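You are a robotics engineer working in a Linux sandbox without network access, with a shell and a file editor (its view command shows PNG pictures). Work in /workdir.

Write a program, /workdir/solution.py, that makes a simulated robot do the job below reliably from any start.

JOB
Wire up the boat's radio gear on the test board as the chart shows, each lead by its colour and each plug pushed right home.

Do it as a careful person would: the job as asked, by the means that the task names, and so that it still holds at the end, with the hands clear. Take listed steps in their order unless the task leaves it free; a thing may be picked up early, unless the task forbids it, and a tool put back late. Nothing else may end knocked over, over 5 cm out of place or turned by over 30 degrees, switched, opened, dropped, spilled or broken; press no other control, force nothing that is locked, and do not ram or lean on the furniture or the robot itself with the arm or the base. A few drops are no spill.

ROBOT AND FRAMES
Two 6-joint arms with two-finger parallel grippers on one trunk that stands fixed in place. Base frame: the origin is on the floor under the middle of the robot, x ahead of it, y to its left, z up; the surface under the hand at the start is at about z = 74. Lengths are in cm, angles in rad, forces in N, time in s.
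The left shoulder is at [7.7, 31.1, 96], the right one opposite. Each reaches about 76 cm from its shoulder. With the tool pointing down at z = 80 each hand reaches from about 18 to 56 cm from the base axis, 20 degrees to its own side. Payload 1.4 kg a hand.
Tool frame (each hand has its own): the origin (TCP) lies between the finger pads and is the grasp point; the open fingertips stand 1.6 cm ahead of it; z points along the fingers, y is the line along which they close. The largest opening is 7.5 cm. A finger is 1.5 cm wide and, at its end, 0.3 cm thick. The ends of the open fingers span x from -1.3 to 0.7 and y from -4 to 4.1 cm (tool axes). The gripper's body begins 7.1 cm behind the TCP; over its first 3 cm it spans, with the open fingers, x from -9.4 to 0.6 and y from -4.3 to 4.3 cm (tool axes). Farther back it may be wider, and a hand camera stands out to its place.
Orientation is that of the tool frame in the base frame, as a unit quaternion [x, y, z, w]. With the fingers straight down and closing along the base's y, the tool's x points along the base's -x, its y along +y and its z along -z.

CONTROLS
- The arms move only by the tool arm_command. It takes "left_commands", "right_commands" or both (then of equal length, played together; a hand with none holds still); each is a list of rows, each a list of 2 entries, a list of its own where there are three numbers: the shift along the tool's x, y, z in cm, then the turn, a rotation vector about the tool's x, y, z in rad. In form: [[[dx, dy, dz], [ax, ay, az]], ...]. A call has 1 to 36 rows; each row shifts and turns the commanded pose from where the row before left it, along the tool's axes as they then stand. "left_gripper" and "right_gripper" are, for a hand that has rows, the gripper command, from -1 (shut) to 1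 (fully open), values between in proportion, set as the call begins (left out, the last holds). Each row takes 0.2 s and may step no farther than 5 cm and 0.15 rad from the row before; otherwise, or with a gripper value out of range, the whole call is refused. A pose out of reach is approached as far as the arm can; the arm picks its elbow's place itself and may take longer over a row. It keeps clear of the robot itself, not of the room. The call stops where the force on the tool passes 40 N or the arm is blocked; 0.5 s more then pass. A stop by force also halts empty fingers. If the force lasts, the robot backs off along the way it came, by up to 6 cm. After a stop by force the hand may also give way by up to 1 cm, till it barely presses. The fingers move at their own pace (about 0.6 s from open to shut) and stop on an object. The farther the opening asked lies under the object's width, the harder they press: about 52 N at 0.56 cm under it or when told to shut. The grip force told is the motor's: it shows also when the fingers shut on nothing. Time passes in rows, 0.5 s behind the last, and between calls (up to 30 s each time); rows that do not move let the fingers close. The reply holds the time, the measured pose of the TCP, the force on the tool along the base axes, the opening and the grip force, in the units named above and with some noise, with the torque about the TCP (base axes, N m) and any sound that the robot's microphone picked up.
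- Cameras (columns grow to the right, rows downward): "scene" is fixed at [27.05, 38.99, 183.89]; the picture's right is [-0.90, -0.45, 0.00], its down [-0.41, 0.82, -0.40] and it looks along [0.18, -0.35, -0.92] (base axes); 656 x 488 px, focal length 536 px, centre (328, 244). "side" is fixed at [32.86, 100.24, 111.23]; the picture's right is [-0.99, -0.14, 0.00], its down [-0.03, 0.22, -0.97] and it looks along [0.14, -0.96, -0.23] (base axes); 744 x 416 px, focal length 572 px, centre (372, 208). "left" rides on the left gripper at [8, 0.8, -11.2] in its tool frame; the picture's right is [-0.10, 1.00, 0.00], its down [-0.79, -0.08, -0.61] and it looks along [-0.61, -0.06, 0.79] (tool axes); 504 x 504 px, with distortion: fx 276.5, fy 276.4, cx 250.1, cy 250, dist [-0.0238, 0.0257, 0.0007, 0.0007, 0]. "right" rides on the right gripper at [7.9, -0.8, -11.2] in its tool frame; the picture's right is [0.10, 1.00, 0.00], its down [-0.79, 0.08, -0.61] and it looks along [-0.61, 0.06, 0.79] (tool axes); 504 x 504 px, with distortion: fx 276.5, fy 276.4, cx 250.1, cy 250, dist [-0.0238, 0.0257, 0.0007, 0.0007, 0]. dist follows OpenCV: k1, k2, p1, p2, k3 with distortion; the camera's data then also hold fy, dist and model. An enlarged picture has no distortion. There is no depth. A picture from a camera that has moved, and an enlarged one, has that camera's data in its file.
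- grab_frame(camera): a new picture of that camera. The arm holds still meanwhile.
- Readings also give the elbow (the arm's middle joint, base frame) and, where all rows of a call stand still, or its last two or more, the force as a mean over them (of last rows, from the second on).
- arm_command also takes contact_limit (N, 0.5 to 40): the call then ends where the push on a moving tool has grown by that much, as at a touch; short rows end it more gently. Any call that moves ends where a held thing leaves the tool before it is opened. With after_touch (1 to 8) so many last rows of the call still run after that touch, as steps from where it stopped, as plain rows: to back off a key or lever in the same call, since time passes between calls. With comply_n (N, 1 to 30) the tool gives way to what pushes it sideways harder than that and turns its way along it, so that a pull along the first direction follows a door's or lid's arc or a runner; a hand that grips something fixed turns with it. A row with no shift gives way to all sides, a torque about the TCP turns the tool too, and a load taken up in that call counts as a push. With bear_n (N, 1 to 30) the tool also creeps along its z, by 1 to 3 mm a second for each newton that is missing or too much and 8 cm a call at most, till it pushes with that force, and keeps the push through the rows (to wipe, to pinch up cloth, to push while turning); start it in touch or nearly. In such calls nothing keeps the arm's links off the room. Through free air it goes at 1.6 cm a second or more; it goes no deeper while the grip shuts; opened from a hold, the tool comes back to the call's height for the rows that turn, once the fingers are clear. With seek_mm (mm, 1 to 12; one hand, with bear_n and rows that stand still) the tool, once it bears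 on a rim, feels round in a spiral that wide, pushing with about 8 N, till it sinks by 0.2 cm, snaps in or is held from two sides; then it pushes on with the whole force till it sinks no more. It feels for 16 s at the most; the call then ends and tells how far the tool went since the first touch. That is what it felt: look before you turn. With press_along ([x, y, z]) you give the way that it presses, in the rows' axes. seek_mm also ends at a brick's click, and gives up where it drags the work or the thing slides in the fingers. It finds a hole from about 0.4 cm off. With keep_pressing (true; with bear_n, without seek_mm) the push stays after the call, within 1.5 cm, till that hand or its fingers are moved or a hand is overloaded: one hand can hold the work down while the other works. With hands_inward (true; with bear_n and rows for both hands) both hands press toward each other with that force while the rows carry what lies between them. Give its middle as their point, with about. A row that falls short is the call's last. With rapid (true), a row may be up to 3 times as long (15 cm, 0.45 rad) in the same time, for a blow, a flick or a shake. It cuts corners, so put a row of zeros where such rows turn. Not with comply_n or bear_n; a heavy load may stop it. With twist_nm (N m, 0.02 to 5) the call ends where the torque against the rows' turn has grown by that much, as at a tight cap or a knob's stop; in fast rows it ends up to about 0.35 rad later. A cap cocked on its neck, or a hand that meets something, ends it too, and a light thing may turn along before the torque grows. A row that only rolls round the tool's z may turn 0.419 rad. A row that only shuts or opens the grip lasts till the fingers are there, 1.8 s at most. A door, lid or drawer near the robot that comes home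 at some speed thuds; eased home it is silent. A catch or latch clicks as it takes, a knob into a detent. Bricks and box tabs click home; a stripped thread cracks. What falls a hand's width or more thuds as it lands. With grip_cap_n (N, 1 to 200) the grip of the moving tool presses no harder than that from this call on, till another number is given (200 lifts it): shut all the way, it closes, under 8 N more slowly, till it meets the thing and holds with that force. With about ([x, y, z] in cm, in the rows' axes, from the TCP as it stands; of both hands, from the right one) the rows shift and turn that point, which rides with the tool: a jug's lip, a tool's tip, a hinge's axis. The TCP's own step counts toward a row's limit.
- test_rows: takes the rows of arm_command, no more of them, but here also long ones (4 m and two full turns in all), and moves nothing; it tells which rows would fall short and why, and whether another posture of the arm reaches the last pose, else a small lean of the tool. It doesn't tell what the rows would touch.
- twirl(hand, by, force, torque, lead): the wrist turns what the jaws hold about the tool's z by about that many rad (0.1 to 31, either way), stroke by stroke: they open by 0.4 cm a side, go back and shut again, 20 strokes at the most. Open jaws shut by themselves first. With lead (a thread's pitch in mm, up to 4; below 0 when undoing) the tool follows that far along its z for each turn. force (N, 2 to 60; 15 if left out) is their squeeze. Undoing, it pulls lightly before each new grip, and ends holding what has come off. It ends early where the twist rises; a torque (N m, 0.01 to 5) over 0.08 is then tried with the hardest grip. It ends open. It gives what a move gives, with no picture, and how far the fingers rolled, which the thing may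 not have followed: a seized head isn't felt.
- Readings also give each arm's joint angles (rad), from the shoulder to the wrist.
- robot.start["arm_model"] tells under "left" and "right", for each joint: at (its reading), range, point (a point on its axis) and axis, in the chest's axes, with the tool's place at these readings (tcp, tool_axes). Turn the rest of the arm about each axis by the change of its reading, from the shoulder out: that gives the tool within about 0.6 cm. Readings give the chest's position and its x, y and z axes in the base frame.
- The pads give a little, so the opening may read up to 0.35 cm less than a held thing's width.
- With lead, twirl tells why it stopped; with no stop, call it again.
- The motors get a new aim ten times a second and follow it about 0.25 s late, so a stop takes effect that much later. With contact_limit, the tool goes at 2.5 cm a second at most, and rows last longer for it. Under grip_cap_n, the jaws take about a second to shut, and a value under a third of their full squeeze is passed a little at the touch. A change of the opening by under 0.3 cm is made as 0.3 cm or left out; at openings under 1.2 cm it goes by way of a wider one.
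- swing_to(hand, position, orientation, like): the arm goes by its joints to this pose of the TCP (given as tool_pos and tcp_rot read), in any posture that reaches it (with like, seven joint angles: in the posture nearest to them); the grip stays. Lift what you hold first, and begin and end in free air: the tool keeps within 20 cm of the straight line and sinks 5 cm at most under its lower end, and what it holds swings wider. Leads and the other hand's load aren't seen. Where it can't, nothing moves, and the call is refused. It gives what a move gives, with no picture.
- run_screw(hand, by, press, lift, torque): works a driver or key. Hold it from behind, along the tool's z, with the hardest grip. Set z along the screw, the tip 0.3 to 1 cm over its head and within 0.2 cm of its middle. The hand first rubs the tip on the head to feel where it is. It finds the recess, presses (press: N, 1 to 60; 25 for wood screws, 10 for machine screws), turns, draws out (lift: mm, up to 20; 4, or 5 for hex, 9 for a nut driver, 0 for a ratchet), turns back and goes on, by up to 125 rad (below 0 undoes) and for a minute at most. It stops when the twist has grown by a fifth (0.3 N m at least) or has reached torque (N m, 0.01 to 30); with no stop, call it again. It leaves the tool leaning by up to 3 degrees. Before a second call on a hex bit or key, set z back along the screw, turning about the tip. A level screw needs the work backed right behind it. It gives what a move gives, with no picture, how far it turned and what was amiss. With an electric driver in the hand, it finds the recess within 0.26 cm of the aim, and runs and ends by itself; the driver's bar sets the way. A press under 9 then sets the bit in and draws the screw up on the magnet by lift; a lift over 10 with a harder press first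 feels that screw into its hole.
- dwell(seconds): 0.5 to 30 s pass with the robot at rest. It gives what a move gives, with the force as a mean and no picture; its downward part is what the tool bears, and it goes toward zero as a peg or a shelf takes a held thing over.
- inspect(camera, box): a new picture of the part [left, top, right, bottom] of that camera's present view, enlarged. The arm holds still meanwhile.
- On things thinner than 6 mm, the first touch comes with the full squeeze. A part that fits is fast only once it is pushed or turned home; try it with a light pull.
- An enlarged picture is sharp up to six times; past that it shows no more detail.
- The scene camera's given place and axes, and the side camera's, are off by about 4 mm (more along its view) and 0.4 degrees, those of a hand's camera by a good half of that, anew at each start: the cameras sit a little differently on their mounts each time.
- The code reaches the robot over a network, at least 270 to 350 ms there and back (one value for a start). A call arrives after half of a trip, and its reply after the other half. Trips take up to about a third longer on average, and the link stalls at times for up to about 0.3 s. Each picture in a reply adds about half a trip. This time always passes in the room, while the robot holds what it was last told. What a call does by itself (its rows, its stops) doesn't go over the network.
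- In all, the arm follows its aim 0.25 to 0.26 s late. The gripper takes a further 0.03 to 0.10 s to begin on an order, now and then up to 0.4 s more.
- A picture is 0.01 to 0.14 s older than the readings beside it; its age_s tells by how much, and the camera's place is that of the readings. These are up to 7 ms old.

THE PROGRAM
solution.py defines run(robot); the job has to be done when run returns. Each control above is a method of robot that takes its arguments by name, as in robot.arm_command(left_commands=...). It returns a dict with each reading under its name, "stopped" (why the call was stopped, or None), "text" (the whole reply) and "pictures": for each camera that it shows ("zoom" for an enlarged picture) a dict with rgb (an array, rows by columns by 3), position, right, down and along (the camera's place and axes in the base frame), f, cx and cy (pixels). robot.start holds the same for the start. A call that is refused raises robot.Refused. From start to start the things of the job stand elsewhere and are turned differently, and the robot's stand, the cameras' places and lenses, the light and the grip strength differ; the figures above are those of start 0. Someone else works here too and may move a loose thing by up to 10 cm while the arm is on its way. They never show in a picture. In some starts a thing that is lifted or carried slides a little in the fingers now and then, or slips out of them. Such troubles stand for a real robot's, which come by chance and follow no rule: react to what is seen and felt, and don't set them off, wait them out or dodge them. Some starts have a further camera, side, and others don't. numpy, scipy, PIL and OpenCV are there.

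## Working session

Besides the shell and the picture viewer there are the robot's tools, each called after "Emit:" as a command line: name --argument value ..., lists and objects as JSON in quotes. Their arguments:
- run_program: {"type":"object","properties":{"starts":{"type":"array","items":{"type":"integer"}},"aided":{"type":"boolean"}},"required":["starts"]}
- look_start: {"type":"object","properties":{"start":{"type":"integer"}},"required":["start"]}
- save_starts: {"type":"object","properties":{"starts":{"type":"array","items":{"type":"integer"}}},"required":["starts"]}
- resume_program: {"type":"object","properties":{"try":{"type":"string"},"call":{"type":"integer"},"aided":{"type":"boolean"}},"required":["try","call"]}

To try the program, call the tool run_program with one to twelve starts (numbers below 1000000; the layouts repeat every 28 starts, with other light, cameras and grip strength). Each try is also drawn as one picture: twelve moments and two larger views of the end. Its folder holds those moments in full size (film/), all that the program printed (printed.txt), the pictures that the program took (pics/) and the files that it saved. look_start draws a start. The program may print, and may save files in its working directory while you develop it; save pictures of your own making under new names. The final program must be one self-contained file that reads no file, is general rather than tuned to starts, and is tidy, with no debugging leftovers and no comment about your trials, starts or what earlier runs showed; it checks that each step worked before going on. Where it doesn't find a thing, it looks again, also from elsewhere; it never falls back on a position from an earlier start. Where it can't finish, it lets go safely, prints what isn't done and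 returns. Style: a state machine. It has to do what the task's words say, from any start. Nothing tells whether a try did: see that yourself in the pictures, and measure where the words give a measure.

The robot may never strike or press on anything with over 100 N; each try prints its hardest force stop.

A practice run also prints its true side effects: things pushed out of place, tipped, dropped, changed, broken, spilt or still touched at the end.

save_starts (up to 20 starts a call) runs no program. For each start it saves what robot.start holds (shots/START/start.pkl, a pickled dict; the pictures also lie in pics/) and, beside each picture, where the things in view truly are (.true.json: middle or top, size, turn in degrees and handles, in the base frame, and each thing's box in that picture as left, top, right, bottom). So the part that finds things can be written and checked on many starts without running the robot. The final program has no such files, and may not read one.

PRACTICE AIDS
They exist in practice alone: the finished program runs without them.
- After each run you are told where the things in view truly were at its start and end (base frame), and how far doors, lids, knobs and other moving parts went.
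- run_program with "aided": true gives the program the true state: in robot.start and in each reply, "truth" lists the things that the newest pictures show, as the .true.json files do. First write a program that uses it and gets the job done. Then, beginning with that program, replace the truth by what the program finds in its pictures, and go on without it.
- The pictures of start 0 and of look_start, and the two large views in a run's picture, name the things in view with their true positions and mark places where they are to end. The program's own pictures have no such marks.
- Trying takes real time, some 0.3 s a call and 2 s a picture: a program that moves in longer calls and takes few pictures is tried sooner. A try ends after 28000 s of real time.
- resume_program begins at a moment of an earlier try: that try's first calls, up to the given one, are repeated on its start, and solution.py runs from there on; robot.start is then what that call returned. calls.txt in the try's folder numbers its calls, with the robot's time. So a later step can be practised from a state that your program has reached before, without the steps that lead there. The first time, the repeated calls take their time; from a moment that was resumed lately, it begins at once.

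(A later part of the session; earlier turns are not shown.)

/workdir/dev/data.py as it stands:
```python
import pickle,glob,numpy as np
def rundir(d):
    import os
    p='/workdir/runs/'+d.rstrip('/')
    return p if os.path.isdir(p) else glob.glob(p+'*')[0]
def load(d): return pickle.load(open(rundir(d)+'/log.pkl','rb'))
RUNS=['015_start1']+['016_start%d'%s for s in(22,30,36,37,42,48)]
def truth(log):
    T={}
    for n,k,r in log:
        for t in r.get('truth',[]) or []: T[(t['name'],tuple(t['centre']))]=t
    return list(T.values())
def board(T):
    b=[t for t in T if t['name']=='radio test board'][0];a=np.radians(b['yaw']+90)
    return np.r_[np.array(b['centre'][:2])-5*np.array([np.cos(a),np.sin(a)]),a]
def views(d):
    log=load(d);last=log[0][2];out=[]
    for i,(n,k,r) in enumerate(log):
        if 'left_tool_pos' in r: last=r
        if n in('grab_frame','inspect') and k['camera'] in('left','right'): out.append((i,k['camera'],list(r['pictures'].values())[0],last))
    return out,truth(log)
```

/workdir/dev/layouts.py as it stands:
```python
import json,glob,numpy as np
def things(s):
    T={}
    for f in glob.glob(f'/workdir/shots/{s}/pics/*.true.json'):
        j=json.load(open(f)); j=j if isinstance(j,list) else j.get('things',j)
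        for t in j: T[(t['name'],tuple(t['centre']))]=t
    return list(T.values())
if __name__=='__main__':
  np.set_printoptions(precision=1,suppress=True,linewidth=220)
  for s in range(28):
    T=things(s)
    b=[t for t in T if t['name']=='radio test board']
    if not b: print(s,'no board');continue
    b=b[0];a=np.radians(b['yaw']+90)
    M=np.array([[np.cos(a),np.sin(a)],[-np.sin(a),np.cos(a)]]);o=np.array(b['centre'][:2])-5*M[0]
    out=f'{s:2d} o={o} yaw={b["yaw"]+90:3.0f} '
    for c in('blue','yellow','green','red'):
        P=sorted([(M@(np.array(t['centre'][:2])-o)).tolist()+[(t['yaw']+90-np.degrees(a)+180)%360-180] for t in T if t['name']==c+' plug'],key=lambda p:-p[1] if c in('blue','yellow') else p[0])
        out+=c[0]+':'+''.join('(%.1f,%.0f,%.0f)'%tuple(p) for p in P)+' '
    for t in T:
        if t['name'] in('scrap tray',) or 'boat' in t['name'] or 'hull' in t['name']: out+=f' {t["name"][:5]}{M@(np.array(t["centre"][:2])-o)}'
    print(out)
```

```bash
cd /workdir; sed -n 330,600p src/b_vision.py
```

```text
    return distance_to(distance_to(region) < -radius) < radius


class Survey:
    """What lies on the table, in the board's frame, from views fitted to the board."""

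    def __init__(self, views, seated):
        self.views = views
        self.seated = {socket: colour for socket, colour in seated.items()
                       if self.shows_seated(colour, socket)}
        points = map_points(0.3)
        sharpness = np.zeros(points.shape[:2])
        shades = np.zeros(points.shape, np.float32)
        self.cords = {colour: np.zeros(points.shape[:2], bool) for colour in CHART}
        for view in views:
            pixels = view.project(points)
            shown = sample(view.unhidden(), pixels, cv2.BORDER_CONSTANT) > 0.99
            shown &= cast(view.eye, points - view.eye)[1] > 1
            better = shown & (view.scale_at(points) > sharpness)
            sharpness[better] = view.scale_at(points)[better]
            shades[better] = sample(view.shades, pixels)[better]
            for colour, cord in self.cords.items():
                cord[better] = (sample(view.lead_mask(colour), pixels) > 0.3)[better]
        self.seen = sharpness > 0
        self.chart_obstacles(cv2.GaussianBlur(shades, (0, 0), 1))
        for cord in self.cords.values():
            cord &= self.room > 0
        self.clutter = {colour: distance_to(np.any([self.cords[other] for other in CHART
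                                                    if other != colour], 0))
                        for colour in CHART}      # the distance from the other leads
        self.plugs = [plug for colour in CHART for plug in self.loose_plugs(colour)]
        self.overhead = distance_to(self.raised_parts())

    def shows_seated(self, colour, socket):
        """False if the views that have this socket in them show no plug in it."""
        body = seated_plug(colour, socket).centre + np.outer(np.linspace(-1.3, 0.7, 9), EX)
        shown = []
        for view in self.views:
            pixels = view.project(body + np.outer([-0.4, 0, 0.4], EY)[:, None])
            if sample(view.unhidden(), pixels, cv2.BORDER_CONSTANT).min() > 0.99:
                shown.append(sample(view.lead_mask(colour), pixels).mean(1).max())
        dev('seated?', colour, socket, np.array(shown))  # dev
        return max(shown, default=1) > 0.3

    def chart_obstacles(self, shades):
        """Finds the free table, and the distance from low things, tall things and walls."""
        plain = (np.linalg.norm(shades[..., 1:], axis=-1) < 0.14) & (shades[..., 0] > -0.7)
        bulky = without_thin_parts(self.seen & ~plain, 1.5)
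        parts, _ = ndimage.label(bulky)
        bulky &= (np.bincount(parts.ravel()) * CELL ** 2 > 25)[parts]
        parts, _ = ndimage.label(without_thin_parts(self.seen & ~bulky, 1.2))
        table = parts == np.bincount(parts[parts > 0], minlength=2).argmax()
        self.room = -distance_to(table)
        columns = np.flatnonzero(table.any(0))
        x, y = MAP_POINTS[table.argmax(0)[columns], columns].T
        slope, offset = best_fit(lambda line: robust(np.polyval(line, y) - x), [0, np.median(x)])
        bulky &= MAP_POINTS[..., 0] > slope * MAP_POINTS[..., 1] + offset + 1
        outline = np.zeros(table.shape, np.uint8)
        cv2.fillConvexPoly(outline, cv2.convexHull(cv2.findNonZero(table.astype(np.uint8))), 1)
        low = ndimage.binary_fill_holes(without_thin_parts(
            bulky & (shades[..., 1] > 0.3) & (shades[..., 2] > -0.3 * shades[..., 1]), 0.6))
        tall = without_thin_parts(bulky & (distance_to(low) > 1), 1)
        self.obstacles = [(3.0, distance_to(low) - 0.3), (10.5, distance_to(tall) - 0.7),
                          (50.0, distance_to(without_thin_parts(tall & (outline == 0), 2)))]

    def loose_plugs(self, colour):
        """The plugs of a lead that lie on the table, each from the view that shows it best."""
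        places = map_points(BODY_RADIUS)[(self.room > -0.8) & (self.obstacles[0][1] > 0)
                                         & (MAP_POINTS[..., 0] < 10)]
        found = []
        for view in self.views:
            taken = [view.project(np.array([-2, y, SOCKET_HEIGHT])) for y in self.seated]
            for plug in find_plugs(view, colour, places):
                scale, pixel = view.scale_at(plug.centre), view.project(plug.centre)
                if (cast(view.eye, plug.centre - view.eye)[1] > 1
                        and all(np.linalg.norm(pixel - other) > 1.8 * scale for other in taken)):
                    found.append((plug.score + 0.2 * np.log(scale), plug))
        plugs = []
        for _, plug in sorted(found, key=lambda entry: -entry[0]):
            if all(np.linalg.norm(plug.centre - other.centre) > 2.8 for other in plugs):
                plugs.append(plug)
        return plugs[:sum(y not in self.seated for y in CHART[colour])]

    def raised_parts(self):
        """The cells over which a seated plug stands, or its cord before it reaches the table."""
        region = np.zeros(self.room.shape, bool)
        for socket, colour in self.seated.items():
            plug = seated_plug(colour, socket)
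            points = np.vstack([plug.centre + np.outer(np.arange(-4, 2), EX),
                                self.trace_cord(plug, 10)])
            region[cells_of(points)] = True
        return region

    def trace_cord(self, plug, length):
        """Points a cm apart along a plug's cord, as far as it can be followed."""
        masks = [cv2.dilate(view.lead_mask(plug.colour) * view.unhidden(), np.ones((3, 3)))
                 for view in self.views]
        turns = np.linspace(-0.45, 0.45, 9)
        paths, yaws, gains = plug.tail[None, None], np.array([plug.yaw + np.pi]), np.zeros((1, 1))
        for step in range(1, int(length)):
            parents = np.repeat(np.arange(len(paths)), len(turns))
            bends = np.tile(turns, len(paths))
            yaws = yaws[parents] + bends
            points = paths[parents, -1] + np.stack([np.cos(yaws), np.sin(yaws), 0 * yaws], 1)
            points[:, 2] = np.interp(step, (2, 12), (plug.centre[2], CORD_RADIUS))
            shown = np.max([sample(mask, view.project(points[None]), cv2.BORDER_CONSTANT)[0]
                            for mask, view in zip(masks, self.views)], 0)
            shown *= (look_up(self.room, points) > -0.3) | (step < 6)
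            retraced = (np.linalg.norm(paths[parents, :-3] - points[:, None], axis=2) < 0.8).any(1)
            totals = gains[parents, -1] + shown * ~retraced - 0.35 - 0.8 * bends ** 2
            order = np.argsort(-totals)
            cells = np.round(np.c_[points[order, :2] / 0.3, yaws[order] / 0.2])
            kept = order[np.sort(np.unique(cells, axis=0, return_index=True)[1])[:300]]
            paths = np.concatenate([paths[parents[kept]], points[kept, None]], 1)
            gains, yaws = np.c_[gains[parents[kept]], totals[kept]], yaws[kept]
        best, end = np.unravel_index(gains.argmax(), gains.shape)
        return paths[best, :end + 1]

    def clearance(self, centres, radii):
        """The least room between these spheres and anything that stands on the table."""
        boxes = np.vstack([BOARD_BOXES, BOARD_FITTINGS]
                          + [[-4, y - 0.6, 0, 0, y + 0.6, 4.3] for y in self.seated])
        beyond = np.maximum(boxes[:, :3] - centres[:, None], centres[:, None] - boxes[:, 3:])
        room = (np.linalg.norm(beyond.clip(0), axis=-1) + beyond.max(-1).clip(None, 0)).min(1)
        for height, distance in self.obstacles:
            room = np.minimum(room, np.maximum(look_up(distance, centres), centres[:, 2] - height))
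        return (room - radii).min()


# ---------------------------------------------------------------------------- close-ups
def find_edges(view, values, pixels, normals, reach):
    """Where `values` falls along the normals, within `reach` pixels, and whether it does."""
    steps = np.arange(-reach - 4, reach + 4.1, 0.5)
    lines = pixels[:, None] + steps[:, None] * normals[:, None]
    offsets, falls = locate_steps(sample(values, lines), 6)
    near = np.round(offsets[:, None] + len(steps) // 2 + np.arange(-5, 6)).astype(int)
    slopes = np.linalg.norm(np.gradient(sample(view.rgb, lines), axis=1), axis=2)
    slopes = np.take_along_axis(slopes, near, 1)
    weights = np.clip(slopes - 0.5 * slopes.max(1, keepdims=True), 1e-9, None)
    edges = pixels + ((weights * steps[near]).sum(1) / weights.sum(1))[:, None] * normals
    inside = ((edges > 3) & (edges < np.array(values.shape[::-1]) - 4)).all(1)
    return edges, inside & (falls > 0.15)


def plug_frame(state):
    """From the body's centre, yaw and rise; x runs toward the pin."""
    return frame(state[:3]) @ turned(UP * state[3]) @ turned(-EY * state[4])


def plug_outline(view, state):
    """Points of a plug's outline as the view sees it, their pixels and outward normals."""
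    pose = plug_frame(state)
    eye = apply(inverse(pose), view.eye)
    away, facing = np.hypot(*eye[1:]), np.arctan2(eye[2], eye[1])

    def around(x, radius, angle):
        x, radius, angle = np.broadcast_arrays(x, radius, facing + angle)
        return np.stack([x, radius * np.cos(angle), radius * np.sin(angle)], -1)

    curves, half = [], BODY_LENGTH / 2
    for x, radius in ((np.linspace(half - 0.1, 0.15 - half, 14), np.full(14, BODY_RADIUS)),
                      (np.linspace(-half - 0.15, -half - 0.8, 4), np.linspace(0.397, 0.295, 4))):
        taper = (radius[-1] - radius[0]) / (x[-1] - x[0])
        limb = np.arccos(np.clip((radius[0] + taper * (eye[0] - x[0])) / away, -1, 1))
        curves += [(around(x, radius, angle), around(x, radius + 0.02, angle))
                   for angle in (limb, -limb)]
    limb = np.arccos(min(1, BODY_RADIUS / away))
    for x, radius in ((half, BODY_RADIUS), (0.05 - half, BODY_RADIUS - 0.015)):
        arc = (limb, 2 * np.pi - limb) if (eye[0] - x) * x > 0 else (-limb, limb)
        angles = np.linspace(*arc, 22)[1:-1]
        curves.append((around(x, radius, angles), around(x * 1.02, radius, angles)))
    outline = []
    for points, beyond in curves:
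        pixels = view.project(apply(pose, points))
        normals = unit(np.gradient(pixels, axis=0))[:, ::-1] * [1, -1]
        outward = ((view.project(apply(pose, beyond)) - pixels) * normals).sum(1)
        outline.append((points, pixels, normals * np.sign(outward)[:, None]))
    return [np.vstack(part) for part in zip(*outline)]


def fit_plug(view, colour, guess, spread, start=None, held=False):
    """A plug's state (see plug_frame) from its outline, and the share of it that fits."""
    own = np.array(LEAD_SHADES[colour], np.float32)
    values = (np.clip(view.shades[..., 1:] @ own / (own @ own), 0.05, 1.3)
              * np.clip(view.shades[..., 0] + 2.3, 0, 1))
    state = np.array(guess if start is None else start, float)
    scale = view.scale_at(state[:3])

    def errors(state):
        return ((view.project(apply(plug_frame(state), points)) - edges) * normals).sum(1)

    def residuals(state):
        return np.r_[robust(errors(state) / tolerance)[found] * tolerance / (0.04 * scale),
                     (state - guess) / spread]

    for reach in (0.3, 0.2, 0.12, 0.07, 0.04):
        points, pixels, normals = plug_outline(view, state)
        edges, found = find_edges(view, values, pixels, normals, max(3, round(reach * scale)))
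        visible = (abs(points[:, 1]) < 0.45) | (points[:, 0] < -1.15) | (not held)
        found &= visible
        tolerance = max(1.2, reach * scale / 3)
        state = best_fit(residuals, state, spread)
    return state, (found & (abs(errors(state)) < max(1.2, 0.035 * scale))).sum() / visible.sum()


def search_ring(view, guess, span):
    """Where, within `span` of the guess, the board's face looks most like a socket's ring."""
    offsets = np.arange(-span - 0.85, span + 0.86, 0.05)
    grid = np.stack(np.broadcast_arrays(0, offsets, offsets[:, None]), -1)
    face = sample(np.log(view.rgb.min(-1) + 8), view.project(guess + grid))
    radii = np.hypot(*np.mgrid[-17:18, -17:18]) * 0.05
    scores = cv2.matchTemplate(face, ((radii > 0.3) & (radii < RING_RADIUS)).astype(np.float32),
                               cv2.TM_CCOEFF_NORMED)
    row, column = np.unravel_index(scores.argmax(), scores.shape)
    return guess + grid[row + 17, column + 17]


def fit_ring(view, guess):
    """The centre of the pale ring round a socket, and the share of its rim that fits."""
    angles = np.linspace(0, 2 * np.pi, 72, endpoint=False)
    rim = RING_RADIUS * np.stack([0 * angles, np.cos(angles), np.sin(angles)], 1)
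    values, scale = np.log(view.rgb.min(-1) + 8), view.scale_at(guess)
    centre = np.array(guess, float)

    def errors(centre):
        return ((view.project(centre + rim) - edges) * normals).sum(1)

    def residuals(centre):
        return np.r_[robust(errors(centre) / tolerance)[found] * tolerance / (0.03 * scale),
                     (centre - guess) / [0.12, 0.4, 0.4]]

    for reach in (0.25, 0.15, 0.1, 0.06, 0.04):
        pixels = view.project(centre + rim)
        normals = unit(pixels - view.project(centre))
        edges, found = find_edges(view, values, pixels, normals, max(3, round(reach * scale)))
        tolerance = max(0.7, reach * scale / 4)
        centre = best_fit(residuals, centre, 0.3)
    return centre, (found & (abs(errors(centre)) < max(1, 0.02 * scale))).mean()


def camera_shift(view):
    """How far the camera sits from its given place on the hand, told by where the open
    fingers' ends show against the table; None if they do not show clearly."""
    offsets = np.arange(-0.9, 0.9, 0.02)
    grid = np.stack(np.broadcast_arrays(0, offsets, offsets[:, None]), -1)
    heels = FINGER_HEEL + np.outer([1, -1], EY) * (view.opening / 2 + 0.15)
    shown = []
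    for heel in heels:
        level = sample(view.shades[..., 0], view.project(apply(view.tool, heel + grid)))
        dark, light = np.percentile(level, [4, 75])
        parts, _ = ndimage.label(level < (dark + light) / 2)
        finger = parts == np.bincount(parts[0][parts[0] > 0], minlength=2).argmax()
        end = np.count_nonzero(finger.sum(1) > 4)
        if light - dark < 0.8 or not 12 < end < len(offsets) - 5 or finger[end - 8].sum() > 30:
            return None
        shown.append(heel + [0, offsets[finger[end - 8]].mean(), offsets[end]])
    pixels = view.project(apply(view.tool, shown))
    return best_fit(lambda shift: np.r_[
        (view.project(apply(view.tool, heels - shift)) - pixels).ravel(), shift / 0.3], np.zeros(3))
```

```bash
cd /workdir; python dev/layouts.py; ls runs | tail -5; cat dev/sum.sh
```

```text
 0 o=[50.9 -3. ] yaw=  7 b:(-3.3,21,82)(-8.2,-15,-98) y:(-9.0,24,77)(-17.9,-16,-103) g:(-10.3,30,168)(25.4,22,-13) r:(-16.9,-27,161)(17.4,-38,-19)  scrap[-7.  45.2]
1 no board
 2 o=[ 48.1 -15.9] yaw=  2 b:(-21.2,14,115)(-10.8,-19,-99) y:(-11.8,21,107)(-18.8,-16,-55) g:(-6.4,33,171)(29.8,28,-9) r:(-13.1,-38,-172)(22.6,-33,8)  scrap[-13.1  42.4]
3 no board
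 4 o=[ 47.4 -10.3] yaw=  1 b:(-9.2,19,87)(-11.1,-17,-93) y:(-15.3,15,88)(-16.9,-26,-92) g:(-11.4,30,178)(25.2,29,-2) r:(-12.0,-25,177)(24.0,-27,-3)  scrap[-13.2  41.5]
 5 o=[50.4 -4.6] yaw= -3 b:(-14.7,13,93)(-13.0,-24,-87) y:(-6.6,24,90)(-6.7,-17,-90) g:(-18.7,27,-176)(17.9,30,4) r:(-9.9,-30,-171)(25.7,-24,9)  scrap[-19.   39.7]
 6 o=[ 52.2 -15. ] yaw=  9 b:(-7.0,13,81)(-12.7,-24,-99) y:(-6.6,22,73)(-18.7,-17,-107) g:(-5.6,29,176)(30.8,27,-4) r:(-22.7,-33,-178)  scrap[-7.1 42.6]
7 no board
 8 o=[47. -6.] yaw=-10 b:(-20.9,16,102)(-5.7,-17,-69) y:(-19.4,23,109)(-11.2,-17,-72) g:(-14.0,24,-167)(21.6,32,13) r:(-6.2,-33,-168)(29.2,-26,12)  scrap[-20.6  39.1]
9 no board
10 o=[48.6 -5.7] yaw= -7 b:(-13.2,9,103)(-5.1,-27,-77) y:(-18.4,13,93)(-16.6,-28,-87) g:(-22.8,30,-180)(13.8,30,0) r:(-15.0,-36,-172)(20.7,-31,8)  scrap[-20.1  39.5] launc[-8.4 55.1]
11 o=[45.8 -5.9] yaw= -3 b:(-9.0,25,96)(-5.2,-12,-84) y:(-17.6,16,90)(-17.2,-25,-90) g:(-18.1,31,-178)(18.5,32,2) r:(-13.3,-35,-168)(22.1,-28,12)  scrap[-14.5  41.2]
12 o=[45.5 -7.4] yaw= -8 b:(-10.1,19,97)(-5.9,-17,-83) y:(-15.8,21,96)(-11.8,-20,-84) g:(-13.3,30,178)(23.3,29,-2) r:(-8.5,-32,-180)(27.6,-32,0)  scrap[-18.   41.3]
13 no board
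14 no board
15 o=[48.5  2.4] yaw= -6 b:(-14.0,12,106)(-3.9,-23,-74) y:(-20.4,15,93)(-18.0,-26,-87) g:(-21.8,33,-177)(14.8,35,3) r:(-12.1,-32,179)(24.0,-33,-1)  scrap[-19.5  41.8]
16 o=[48.5 -1.1] yaw= -6 b:(-7.8,19,93)(-5.7,-18,-87) y:(-11.6,17,89)(-12.3,-24,-91) g:(-10.5,26,-173)(25.8,30,7) r:(-8.0,-31,-167)(27.0,-22,14)  scrap[-14.4  40.8]
17 o=[46.9 -3.7] yaw= -4 b:(-5.6,13,88)(-6.6,-23,-92) y:(-14.7,13,90)(-14.5,-29,-90) g:(-14.9,29,175)(21.6,26,-5) r:(-5.9,-30,172)(29.9,-35,-8)  scrap[-16.1  38.6]
18 o=[48.5 -1.3] yaw= -2 b:(-11.9,17,96)(-8.3,-20,-84) y:(-11.4,24,101)(-3.3,-16,-79) g:(-20.2,27,-172)(16.1,33,8) r:(-15.4,-36,-173)(20.4,-31,7)  scrap[-16.5  41.8]
19 o=[49.4 -4.1] yaw=  0 b:(-6.2,21,89)(-6.7,-16,-91) y:(-14.5,16,87)(-16.7,-25,-93) g:(-6.6,32,179) r:(-6.1,-31,177)  scrap[-10.9  40.1]
20 o=[ 49.9 -14.8] yaw=  7 b:(-3.5,25,83)(-8.0,-11,-97) y:(-13.0,21,95)(-9.7,-20,-85) g:(-10.7,29,178)(25.8,28,-2) r:(-10.9,-35,-177)(25.2,-33,3)  scrap[-6.4 41.9]
21 o=[45.2 -7.1] yaw= -7 b:(-11.3,21,101)(-4.4,-15,-79) y:(-17.7,18,95)(-14.1,-23,-85) g:(-19.5,31,-174)(16.9,35,6) r:(-5.8,-29,-167)(29.4,-21,13)  scrap[-16.9  41.3]
22 no board
23 o=[ 47.9 -15. ] yaw=  4 b:(-3.8,16,84)(-7.9,-20,-96) y:(-8.8,16,82)(-14.8,-25,-98) g:(-9.4,32,174)(27.0,28,-6) r:(-15.2,-30,-178)(21.0,-29,2)  scrap[-6.5 41.6]
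24 no board
25 o=[49.4  0.8] yaw= -1 b:(-14.4,6,103)(-6.2,-30,-77) y:(-14.9,26,90)(-14.9,-15,-90) g:(-6.6,24,-179)(30.0,25,1) r:(-15.7,-33,173)(20.2,-38,-7)  scrap[-16.6  39.9]
26 o=[ 46.  -11.5] yaw= -1 b:(-4.4,16,89)(-5.2,-21,-91) y:(-12.8,23,83)(-17.7,-18,-97) g:(-4.1,35,174) r:(-16.0,-31,173)(19.9,-36,-7)  scrap[-13.2  42.3]
27 o=[48.8 -5. ] yaw= -6 b:(-14.5,10,109)(-3.9,-26,-73) y:(-12.5,20,88)(-13.6,-21,-92) g:(-19.7,25,-171)(16.4,30,9) r:(-14.7,-30,-178)(21.5,-28,2)  scrap[-19.5  39.2]
027_start1
028_start2
028_start3
028_start4
028_start5
#!/bin/bash
# sum.sh RUN [pattern] : compact log
grep -E "${2:- (TASK|!!|push|board|END) }" /workdir/runs/$1/dev.txt | sed -E "s/ skews.*//; s/\('spot', array\(/spot /; s/ None//g; s/ False$//; s/  +/ /g; s/\[ /[/g; s/; the commanded.*//; s/arm_command stopped: //" | cut -c1-${W:-150}
```

```bash
cd /workdir; time python dev/plan1.py
```

```text
015_start1 [53.06 -3.28  0.16] [('b', np.float64(1.28)), ('b', np.float64(1.24)), ('y', np.float64(1.3)), ('y', np.float64(1.25)), ('g', np.float64(1.27)), ('r', np.float64(1.3))]
   yellow [-12.2 -15.2] -90 right [20.  0.  0.] back=1 op 3.2 cost 1.6 sock None spot [-17.2   3.4] -96 summit None 0.5s
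   blue [-5.2 27.8] 78 left [ 35.   0. -12.] back=0 op 3.2 cost 1.9 sock 12.0 0.3s
016_start22 [51.28 -9.93 -0.17] [('b', np.float64(1.3)), ('b', np.float64(1.23)), ('y', np.float64(1.3)), ('y', np.float64(1.3)), ('g', np.float64(1.3)), ('r', np.float64(1.27))]
   yellow [-14.  -25.8] -78 right [20.  0.  0.] back=0 op 3.2 cost 0.0 sock None spot [ -6.  -38.6] -84 summit None 0.4s
   blue [-11.4  16.4] 96 right [35.  0.  0.] back=0 op 3.2 cost 1.1 sock 5.8 0.3s
016_start30 [ 48.1  -15.87   0.03] [('b', np.float64(1.3)), ('b', np.float64(1.25)), ('y', np.float64(1.3)), ('y', np.float64(1.29)), ('g', np.float64(1.3)), ('r', np.float64(1.27))]
   yellow [-18.8 -15.8] -54 right [20.  0.  0.] back=0 op 3.2 cost 0.1 sock None spot [-8.8  4.8] -48 summit None 0.3s
   blue [-21.  14.] 114 right [35.  0.  0.] back=0 op 3.2 cost 0.8 sock 5.8 0.3s
016_start36 [46.98 -6.03 -0.17] [('b', np.float64(1.26)), ('b', np.float64(1.25)), ('y', np.float64(1.3)), ('y', np.float64(1.3)), ('g', np.float64(1.25)), ('r', np.float64(1.28))]
   yellow [-11.4 -16.6] -72 right [20.  0.  0.] back=1 op 3.2 cost 0.1 sock None spot [-10.2 -40. ] -96 summit None 0.5s
   blue [-21.6  15. ] 102 right [35.  0.  0.] back=0 op 3.2 cost 1.5 sock 5.8 0.3s
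016_start37 [48.14 -6.01  0.12] [('b', np.float64(1.29)), ('b', np.float64(1.29)), ('y', np.float64(1.3)), ('y', np.float64(1.3)), ('g', np.float64(1.29)), ('r', np.float64(1.28))]
   yellow [ -8.8 -14.4] -96 right [20.  0.  0.] back=1 op 3.2 cost 0.1 sock None spot [-14.4   0.6] -48 summit None 0.4s
   blue [-4.6 17.4] 72 right [35.  0.  0.] back=0 op 3.2 cost 1.0 sock 5.8 0.3s
016_start42 [ 50.49 -12.85  -0.19] [('b', np.float64(1.29)), ('b', np.float64(1.27)), ('y', np.float64(1.28)), ('y', np.float64(1.07)), ('g', np.float64(1.3)), ('r', np.float64(1.26))]
   yellow [ -9.  -30.4] -78 right [20.  0.  0.] back=0 op 3.2 cost 0.1 sock None spot [-6.  10.4] -24 summit None 0.4s
   blue [-11.  17.] 96 right [35.  0.  0.] back=0 op 3.2 cost 1.2 sock 5.8 0.3s
real	0m27.639s
user	0m25.426s
sys	0m2.052s
```

View /workdir/v/t.png

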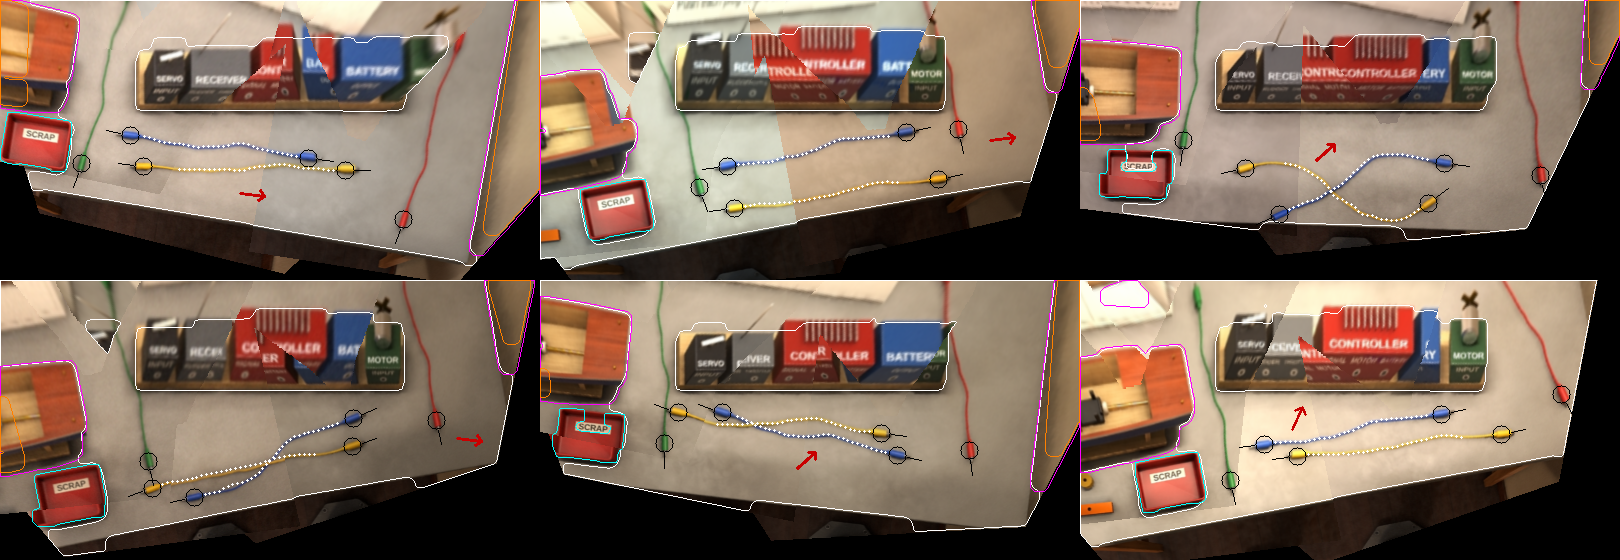

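```bash
cd /workdir; cat dev/maps.py; cat dev/draw.py; ls runs/028_start2 | head -30; dev/sum.sh 028_start2 ' (TASK|!!|plugs) '
```

```text
import sys,glob,numpy as np
from PIL import Image,ImageDraw
sys.path.insert(0,'/workdir/dev');from data import rundir;d=rundir(sys.argv[1]);F=sorted(glob.glob(d+'/map*.png'))
if len(sys.argv)>2: F=[F[int(i)] for i in sys.argv[2:]]
I=[]
for f in F:
    im=Image.open(f).crop((20,40,520,250));ImageDraw.Draw(im).text((2,2),f[-6:-4],fill=(255,255,0));I.append(np.array(im))
c=min(3,len(I))
while len(I)%c: I.append(I[0]*0)
Image.fromarray(np.vstack([np.hstack(I[i:i+c]) for i in range(0,len(I),c)])).save('/workdir/v/m.png')
def draw_survey(sv,k=1):
    pts=map_points(.3);im=np.zeros(pts.shape,np.float32);best=np.zeros(pts.shape[:2])
    for v in sv.views:
        px=v.project(pts);ok=(sample(v.unhidden(),px,cv2.BORDER_CONSTANT)>.99)&(v.scale_at(pts)>best);best[ok]=v.scale_at(pts)[ok];im[ok]=sample(v.rgb,px)[ok]
    im=im.astype('u1')
    for m,c in[(sv.room>0,(255,255,255))]+[(d<0,c) for (h,d),c in zip(sv.obstacles,[(0,255,255),(255,0,255),(255,128,0)])]:
        cv2.drawContours(im,cv2.findContours(m.astype('u1'),cv2.RETR_LIST,cv2.CHAIN_APPROX_NONE)[0],-1,c,1)
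    im=cv2.resize(im,None,fx=k,fy=k)
    def P(p): return tuple(int(a) for a in (((np.asarray(p)[:2]-MAP_ORIGIN)/CELL+.5)*k)[::-1])
    for p in sv.plugs: cv2.circle(im,P(p.centre),9*k,(0,0,0),1);cv2.line(im,P(p.centre+2*direction(p.yaw)),P(p.centre+5*direction(p.yaw)),(0,0,0),1)
    return np.ascontiguousarray(im[::-1,::-1])
calls.txt
dev.txt
film
film.png
log.pkl
map00.png
map01.png
map02.png
map03.png
map04.png
map05.png
map06.png
map07.png
map08.png
map09.png
map10.png
map11.png
map12.png
map13.png
map14.png
map15.png
map16.png
map17.png
map18.png
map19.png
map20.png
map21.png
map22.png
map23.png
map24.png
5 plugs y(-19.6,-16.2,-54|1.30) y(-12.0,21.2,102|1.20) b(-21.2,14.4,114|1.30) b(-11.2,-19.2,-96|1.25) g(-6.2,33.6,174|1.20) r(-14.0,-39.4,-174|1.25) s
5 TASK yellow [-19.6 -16.2] -54.00 right [35. 0. 0.] False 3.20 cost 0.16 socket -22.80
38 plugs y(-13.8,11.4,84|1.30) b(-20.8,14.4,114|1.29) b(-10.4,-19.0,-96|1.07) g(-6.0,33.4,168|1.20) r(-13.0,-38.0,-168|1.26) seated [-22.8]
38 TASK yellow [-13.8 11.4] 84.00 right [35. 0. 0.] False 3.20 cost 0.12 socket 0.75
72 plugs b(-22.6,14.0,102|1.30) b(-12.0,-21.0,-72|1.16) g(-6.0,33.4,168|1.18) r(-13.4,-37.6,-174|1.25) seated [-22.8, 0.75]
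72 TASK blue [-22.6 14. ] 102.00 right [35. 0. 0.] False 3.20 cost 0.46 socket 5.75
97 !! approach: the plug sits badly in the fingers
99 TASK blue [-7.04 4.4 ] 1.00 right [35. 0. 0.] False 3.20 cost 0 socket spot [-7.4, -12. ]), 0)
108 plugs b(-5.2,-10.2,-24|1.26) b(-10.2,-19.2,-24|1.16) g(-6.0,33.4,168|1.19) r(-13.6,-37.8,-174|1.26) seated [-22.8, 0.75]
108 TASK blue [-5.2 -10.2] -24.00 right [35. 0. 0.] False 3.20 cost 0.75 socket 5.75
133 !! approach: the socket does not show
135 TASK blue [-6.19 5.42] 0.00 right [35. 0. 0.] False 3.20 cost 0 socket spot [-8.8, 6.2]), 0)
144 plugs b(-8.0,6.8,30|1.27) g(-6.0,33.4,168|1.18) r(-13.8,-38.0,-174|1.29) seated [-22.8, 0.75]
144 TASK blue [-8. 6.8] 30.00 right [35. 0. 0.] False 3.20 cost 0.12 socket 5.75
178 plugs g(-6.0,33.4,174|1.18) r(-13.2,-38.0,-168|1.24) seated [-22.8, 0.75, 5.75]
178 TASK blue [-13.39 -13.53] -59.00 right [15. 0. 0.] False 3.20 cost 8.03 socket spot [-19.44, 3.3 ]), -72) 7.25
197 plugs y(-9.8,-18.0,-30|1.27) b(-10.4,-7.4,-18|1.30) g(-8.2,28.0,-174|1.21) r(3.2,-43.0,-156|1.28) seated [0.75, 5.75]
197 TASK yellow [-9.8 -18. ] -30.00 right [20. 0. 0.] False 3.20 cost 6.06 socket spot [-11.6, 13.2]), -36)
215 plugs y(-8.2,11.8,-30|1.25) b(-11.4,-7.6,-12|1.25) g(-8.2,28.0,-174|1.23) r(3.2,-43.2,-156|1.15) seated [0.75, 5.75]
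215 TASK yellow [-8.2 11.8] -30.00 left [20. 0. 0.] False 3.20 cost 7.50 socket spot [-11.6, 21.6]), -24)
233 plugs y(-10.2,23.0,6|1.28) b(-11.2,-7.4,-12|1.28) g(-8.2,28.0,-174|1.20) r(3.2,-43.0,-156|1.15) seated [0.75, 5.75]
233 TASK yellow [-10.2 23. ] 6.00 right [35. 0. 0.] False 3.20 cost 1.11 socket -22.80
259 !! approach: the socket does not show
261 TASK yellow [-10.71 -19.36] -9.00 right [35. 0. 0.] False 3.20 cost 0 socket spot [-7.4, 13.2]), -12)
263 !! lay_down: the hand does not get to the spot
264 TASK yellow [-18.4 -17.69] -20.00 right [35. 0. 0.] False 3.20 cost 0 socket spot [-10.71, -19.36]), -9)
266 !! lay_down: the hand does not get to the spot
267 TASK yellow [-22.01 -24.26] -24.00 right [35. 0. 0.] False 3.20 cost 0 socket spot [-18.4 , -17.69]), -20)
269 !! lay_down: the hand does not get to the spot
276 plugs b(-7.6,-13.8,-12|1.23) g(-8.2,28.0,-174|1.20) r(3.2,-43.2,-156|1.06) seated [0.75, 5.75]
276 TASK yellow [-15.14 -6.29] -145.00 right [15. 0. 24.] True 3.20 cost 16.25 socket spot [-9.4 , 0.34]), 120) 25.25
294 plugs b(-7.8,-13.6,-24|1.26) g(-8.2,28.0,-174|1.24) r(3.4,-43.2,-156|1.15) seated [0.75, 5.75]
294 TASK blue [-7.8 -13.6] -24.00 left [42. 0. 0.] False 3.20 cost 0.44 socket 12.00
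328 plugs g(-8.2,28.0,-174|1.21) r(3.2,-43.0,-156|1.16) seated [0.75, 5.75, 12.0]
328 TASK green [-8.2 28. ] -174.00 left [20. 0. -12.] True 3.20 cost 4.72 socket spot [-15.8, 18.8]), 60) [-23.5 27.8 28. ]
347 plugs g(-14.8,19.8,60|1.30) g(-1.8,32.0,66|1.22) r(3.2,-42.8,-156|1.14) seated [0.75, 5.75, 12.0]
347 TASK green [-14.8 19.8] 60.00 left [20. 0. 0.] False 3.20 cost 5.58 socket spot [-15.8, 20.2]), 60) [-24. 27.94 28. ]
366 plugs g(-14.2,18.8,78|1.30) g(-16.0,24.0,42|1.28) r(3.2,-42.8,-156|1.15) seated [0.75, 5.75, 12.0]
366 TASK green [-16. 24.] 42.00 left [35. 0. 0.] False 3.20 cost 1.51 socket 23.25
398 plugs y(-19.0,-1.6,-48|0.95) g(-12.8,18.6,30|1.30) r(3.2,-42.8,-156|1.13) seated [0.75, 5.75, 12.0, 23.25]
398 TASK green [-12.8 18.6] 30.00 left [35. 0. 0.] False 3.20 cost 0.18 socket 17.00
435 plugs r(3.0,-43.0,-156|1.16) seated [0.75, 5.75, 12.0, 23.25, 17.0]
435 TASK red [3. -43.] -156.00 right [20. 0. 0.] True 3.20 cost 5.07 socket spot [-6. , -35.8]), -96)
454 plugs r(-10.0,-33.0,-144|1.26) seated [0.75, 5.75, 12.0, 23.25, 17.0]
454 TASK red [-10. -33.] -144.00 right [10. 7. 12.] True 3.20 cost 6.20 socket spot [-8.8, -17.6]), -48) [-21. -25.81 28. ]
474 plugs r(-0.8,-26.6,-54|1.24) r(-7.8,-17.4,-42|1.23) seated [0.75, 5.75, 12.0, 23.25, 17.0]
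474 TASK red [-7.8 -17.4] -42.00 right [20. 0. 0.] False 3.20 cost 7.06 socket spot [-6. , -7.8]), -36) [-21. -25.78 28. ]
493 plugs seated [0.75, 5.75, 12.0, 23.25, 17.0]
493 TASK yellow [-16.42 -2.07] -148.00 left [15. 0. 0.] False 2.40 cost 18.02 socket spot [-9.09, -6.69]), -72) 25.25
512 plugs seated [0.75, 5.75, 12.0, 23.25, 17.0]
512 TASK yellow [-15.5 -4.88] -135.00 right [15. 0. 12.] True 2.40 cost 18.97 socket spot [-9.4 , 0.34]), 120) 25.25
530 plugs seated [0.75, 5.75, 12.0, 23.25, 17.0]
530 TASK yellow [-17.24 -0.94] -133.00 right [15. 0. 12.] True 3.20 cost 19.87 socket spot [-9.4 , -1.06]), 120) 24.25
539 !! take: the fingers have not got it (opening 0.0 cm)
546 plugs seated [0.75, 5.75, 12.0, 23.25, 17.0]
546 TASK yellow [-16.85 -1.15] -132.00 left [15. 0. 0.] False 3.20 cost 21.47 socket spot [-9.09, -6.69]), -72) 24.25
551 !! take: the yellow cord is not where it was
558 plugs seated [0.75, 5.75, 12.0, 23.25, 17.0]
558 TASK yellow [-16.41 -1.52] 169.00 right [15. 0. -12.] False 3.20 cost 22.19 socket spot [-9.4 , -1.06]), 120) 23.25
568 !! take: the fingers have not got it (opening 0.08 cm)
575 plugs seated [0.75, 5.75, 12.0, 23.25, 17.0]
575 TASK yellow [-16.87 -0.16] -138.00 right [15. 0. 24.] True 3.20 cost 26.50 socket spot [-9.4 , -1.06]), 120) 24.25
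593 plugs seated [0.75, 5.75, 12.0, 23.25, 17.0]
597 !! Not done: yellow (1 not home), red (2 not home)
```

```bash
cd /workdir; dev/sum.sh 028_start5 ' (TASK|!!) '; python dev/maps.py 028_start5 0 1 2 3 4 5 6 7 8 9 10 11
```

```text
5 TASK yellow [-6.8 -17.6] -84.00 right [35. 0. 12.] False 3.20 cost 0.36 socket -22.80
39 TASK yellow [-9. 11.4] 78.00 right [35. 0. 0.] False 3.20 cost 0.19 socket 0.75
73 TASK blue [-14.6 12.4] 90.00 right [35. 0. 0.] False 3.20 cost 0.23 socket 5.75
118 TASK blue [-14.2 -20.8] -72.00 left [42. 0. 0.] False 3.20 cost 1.27 socket 12.00
153 TASK green [-18.2 27.2] -174.00 left [20. 0. 0.] True 3.20 cost 4.03 socket spot [-18.6, 3.4]), -132) [-22. 30.53 28. ]
172 TASK green [1.2 32.8] 60.00 left [35. 0. 12.] False 3.20 cost 2.84 socket 23.25
206 TASK green [-20.8 -2.2] -84.00 left [35. 0. 0.] False 3.20 cost 0.08 socket 17.00
240 TASK red [-9.8 -30.2] -168.00 right [20. 0. 0.] True 3.20 cost 4.08 socket spot [-20., -5.]), 120) [-22.5 -31.68 28. ]
260 TASK red [3.4 -32. ] -42.00 right [35. 7. 12.] False 3.20 cost 2.86 socket -13.10
293 TASK red [-18.4 -2.2] 42.00 right [35. 0. 0.] False 3.20 cost 0.14 socket -4.25
330 !! All eight plugs are home.Traceback (most recent call last):
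  File "/workdir/dev/maps.py", line 4, in <module>
    if len(sys.argv)>2: F=[F[int(i)] for i in sys.argv[2:]]
                           ~^^^^^^^^
IndexError: list index out of range
```

View /workdir/v/m.png

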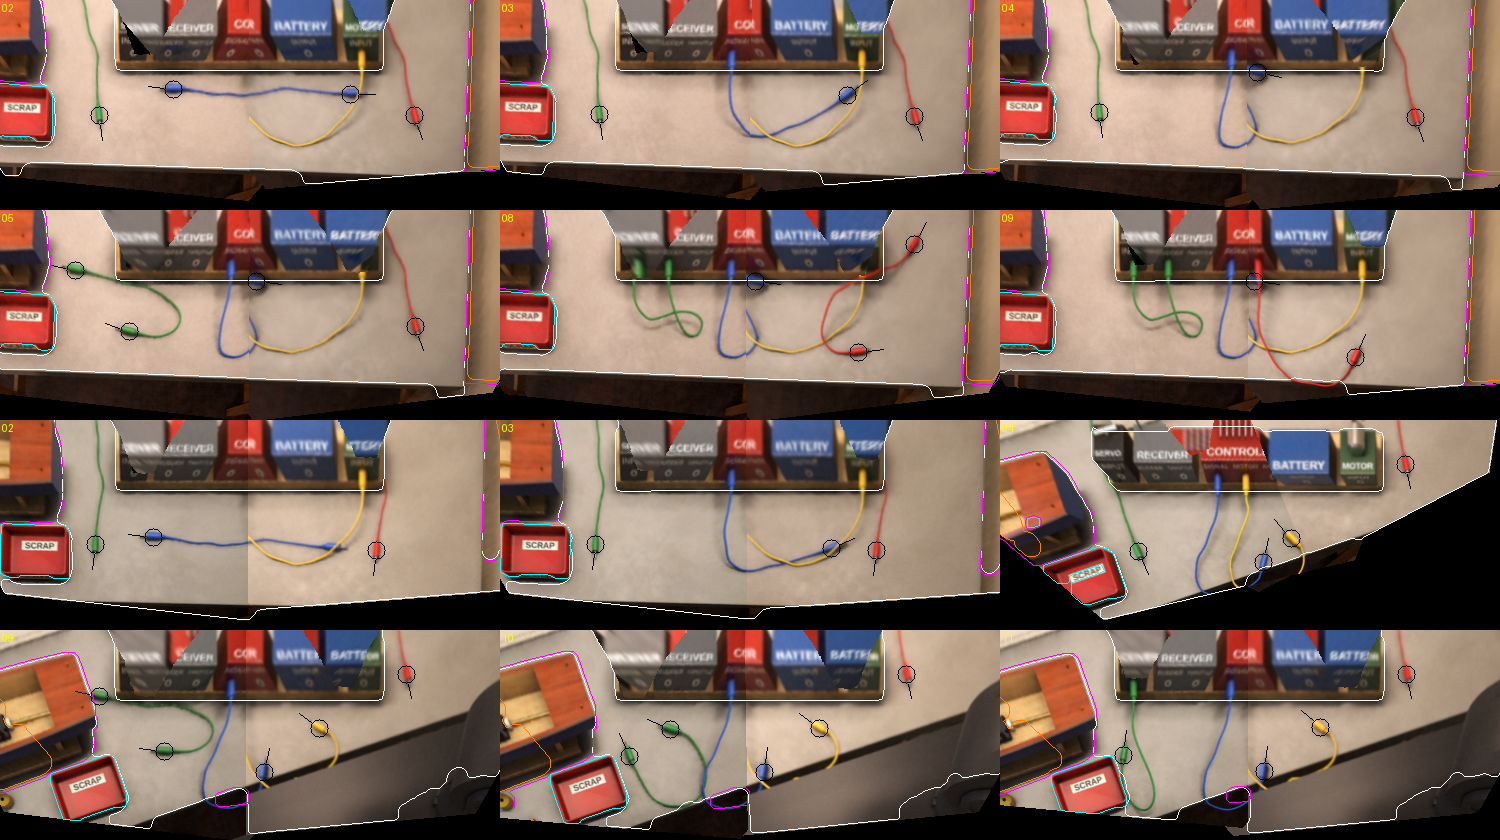

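```bash
cd /workdir; python dev/maps.py 028_start5 0 1 2 3 4 5 6 7 8
```

```text
(no output)
```

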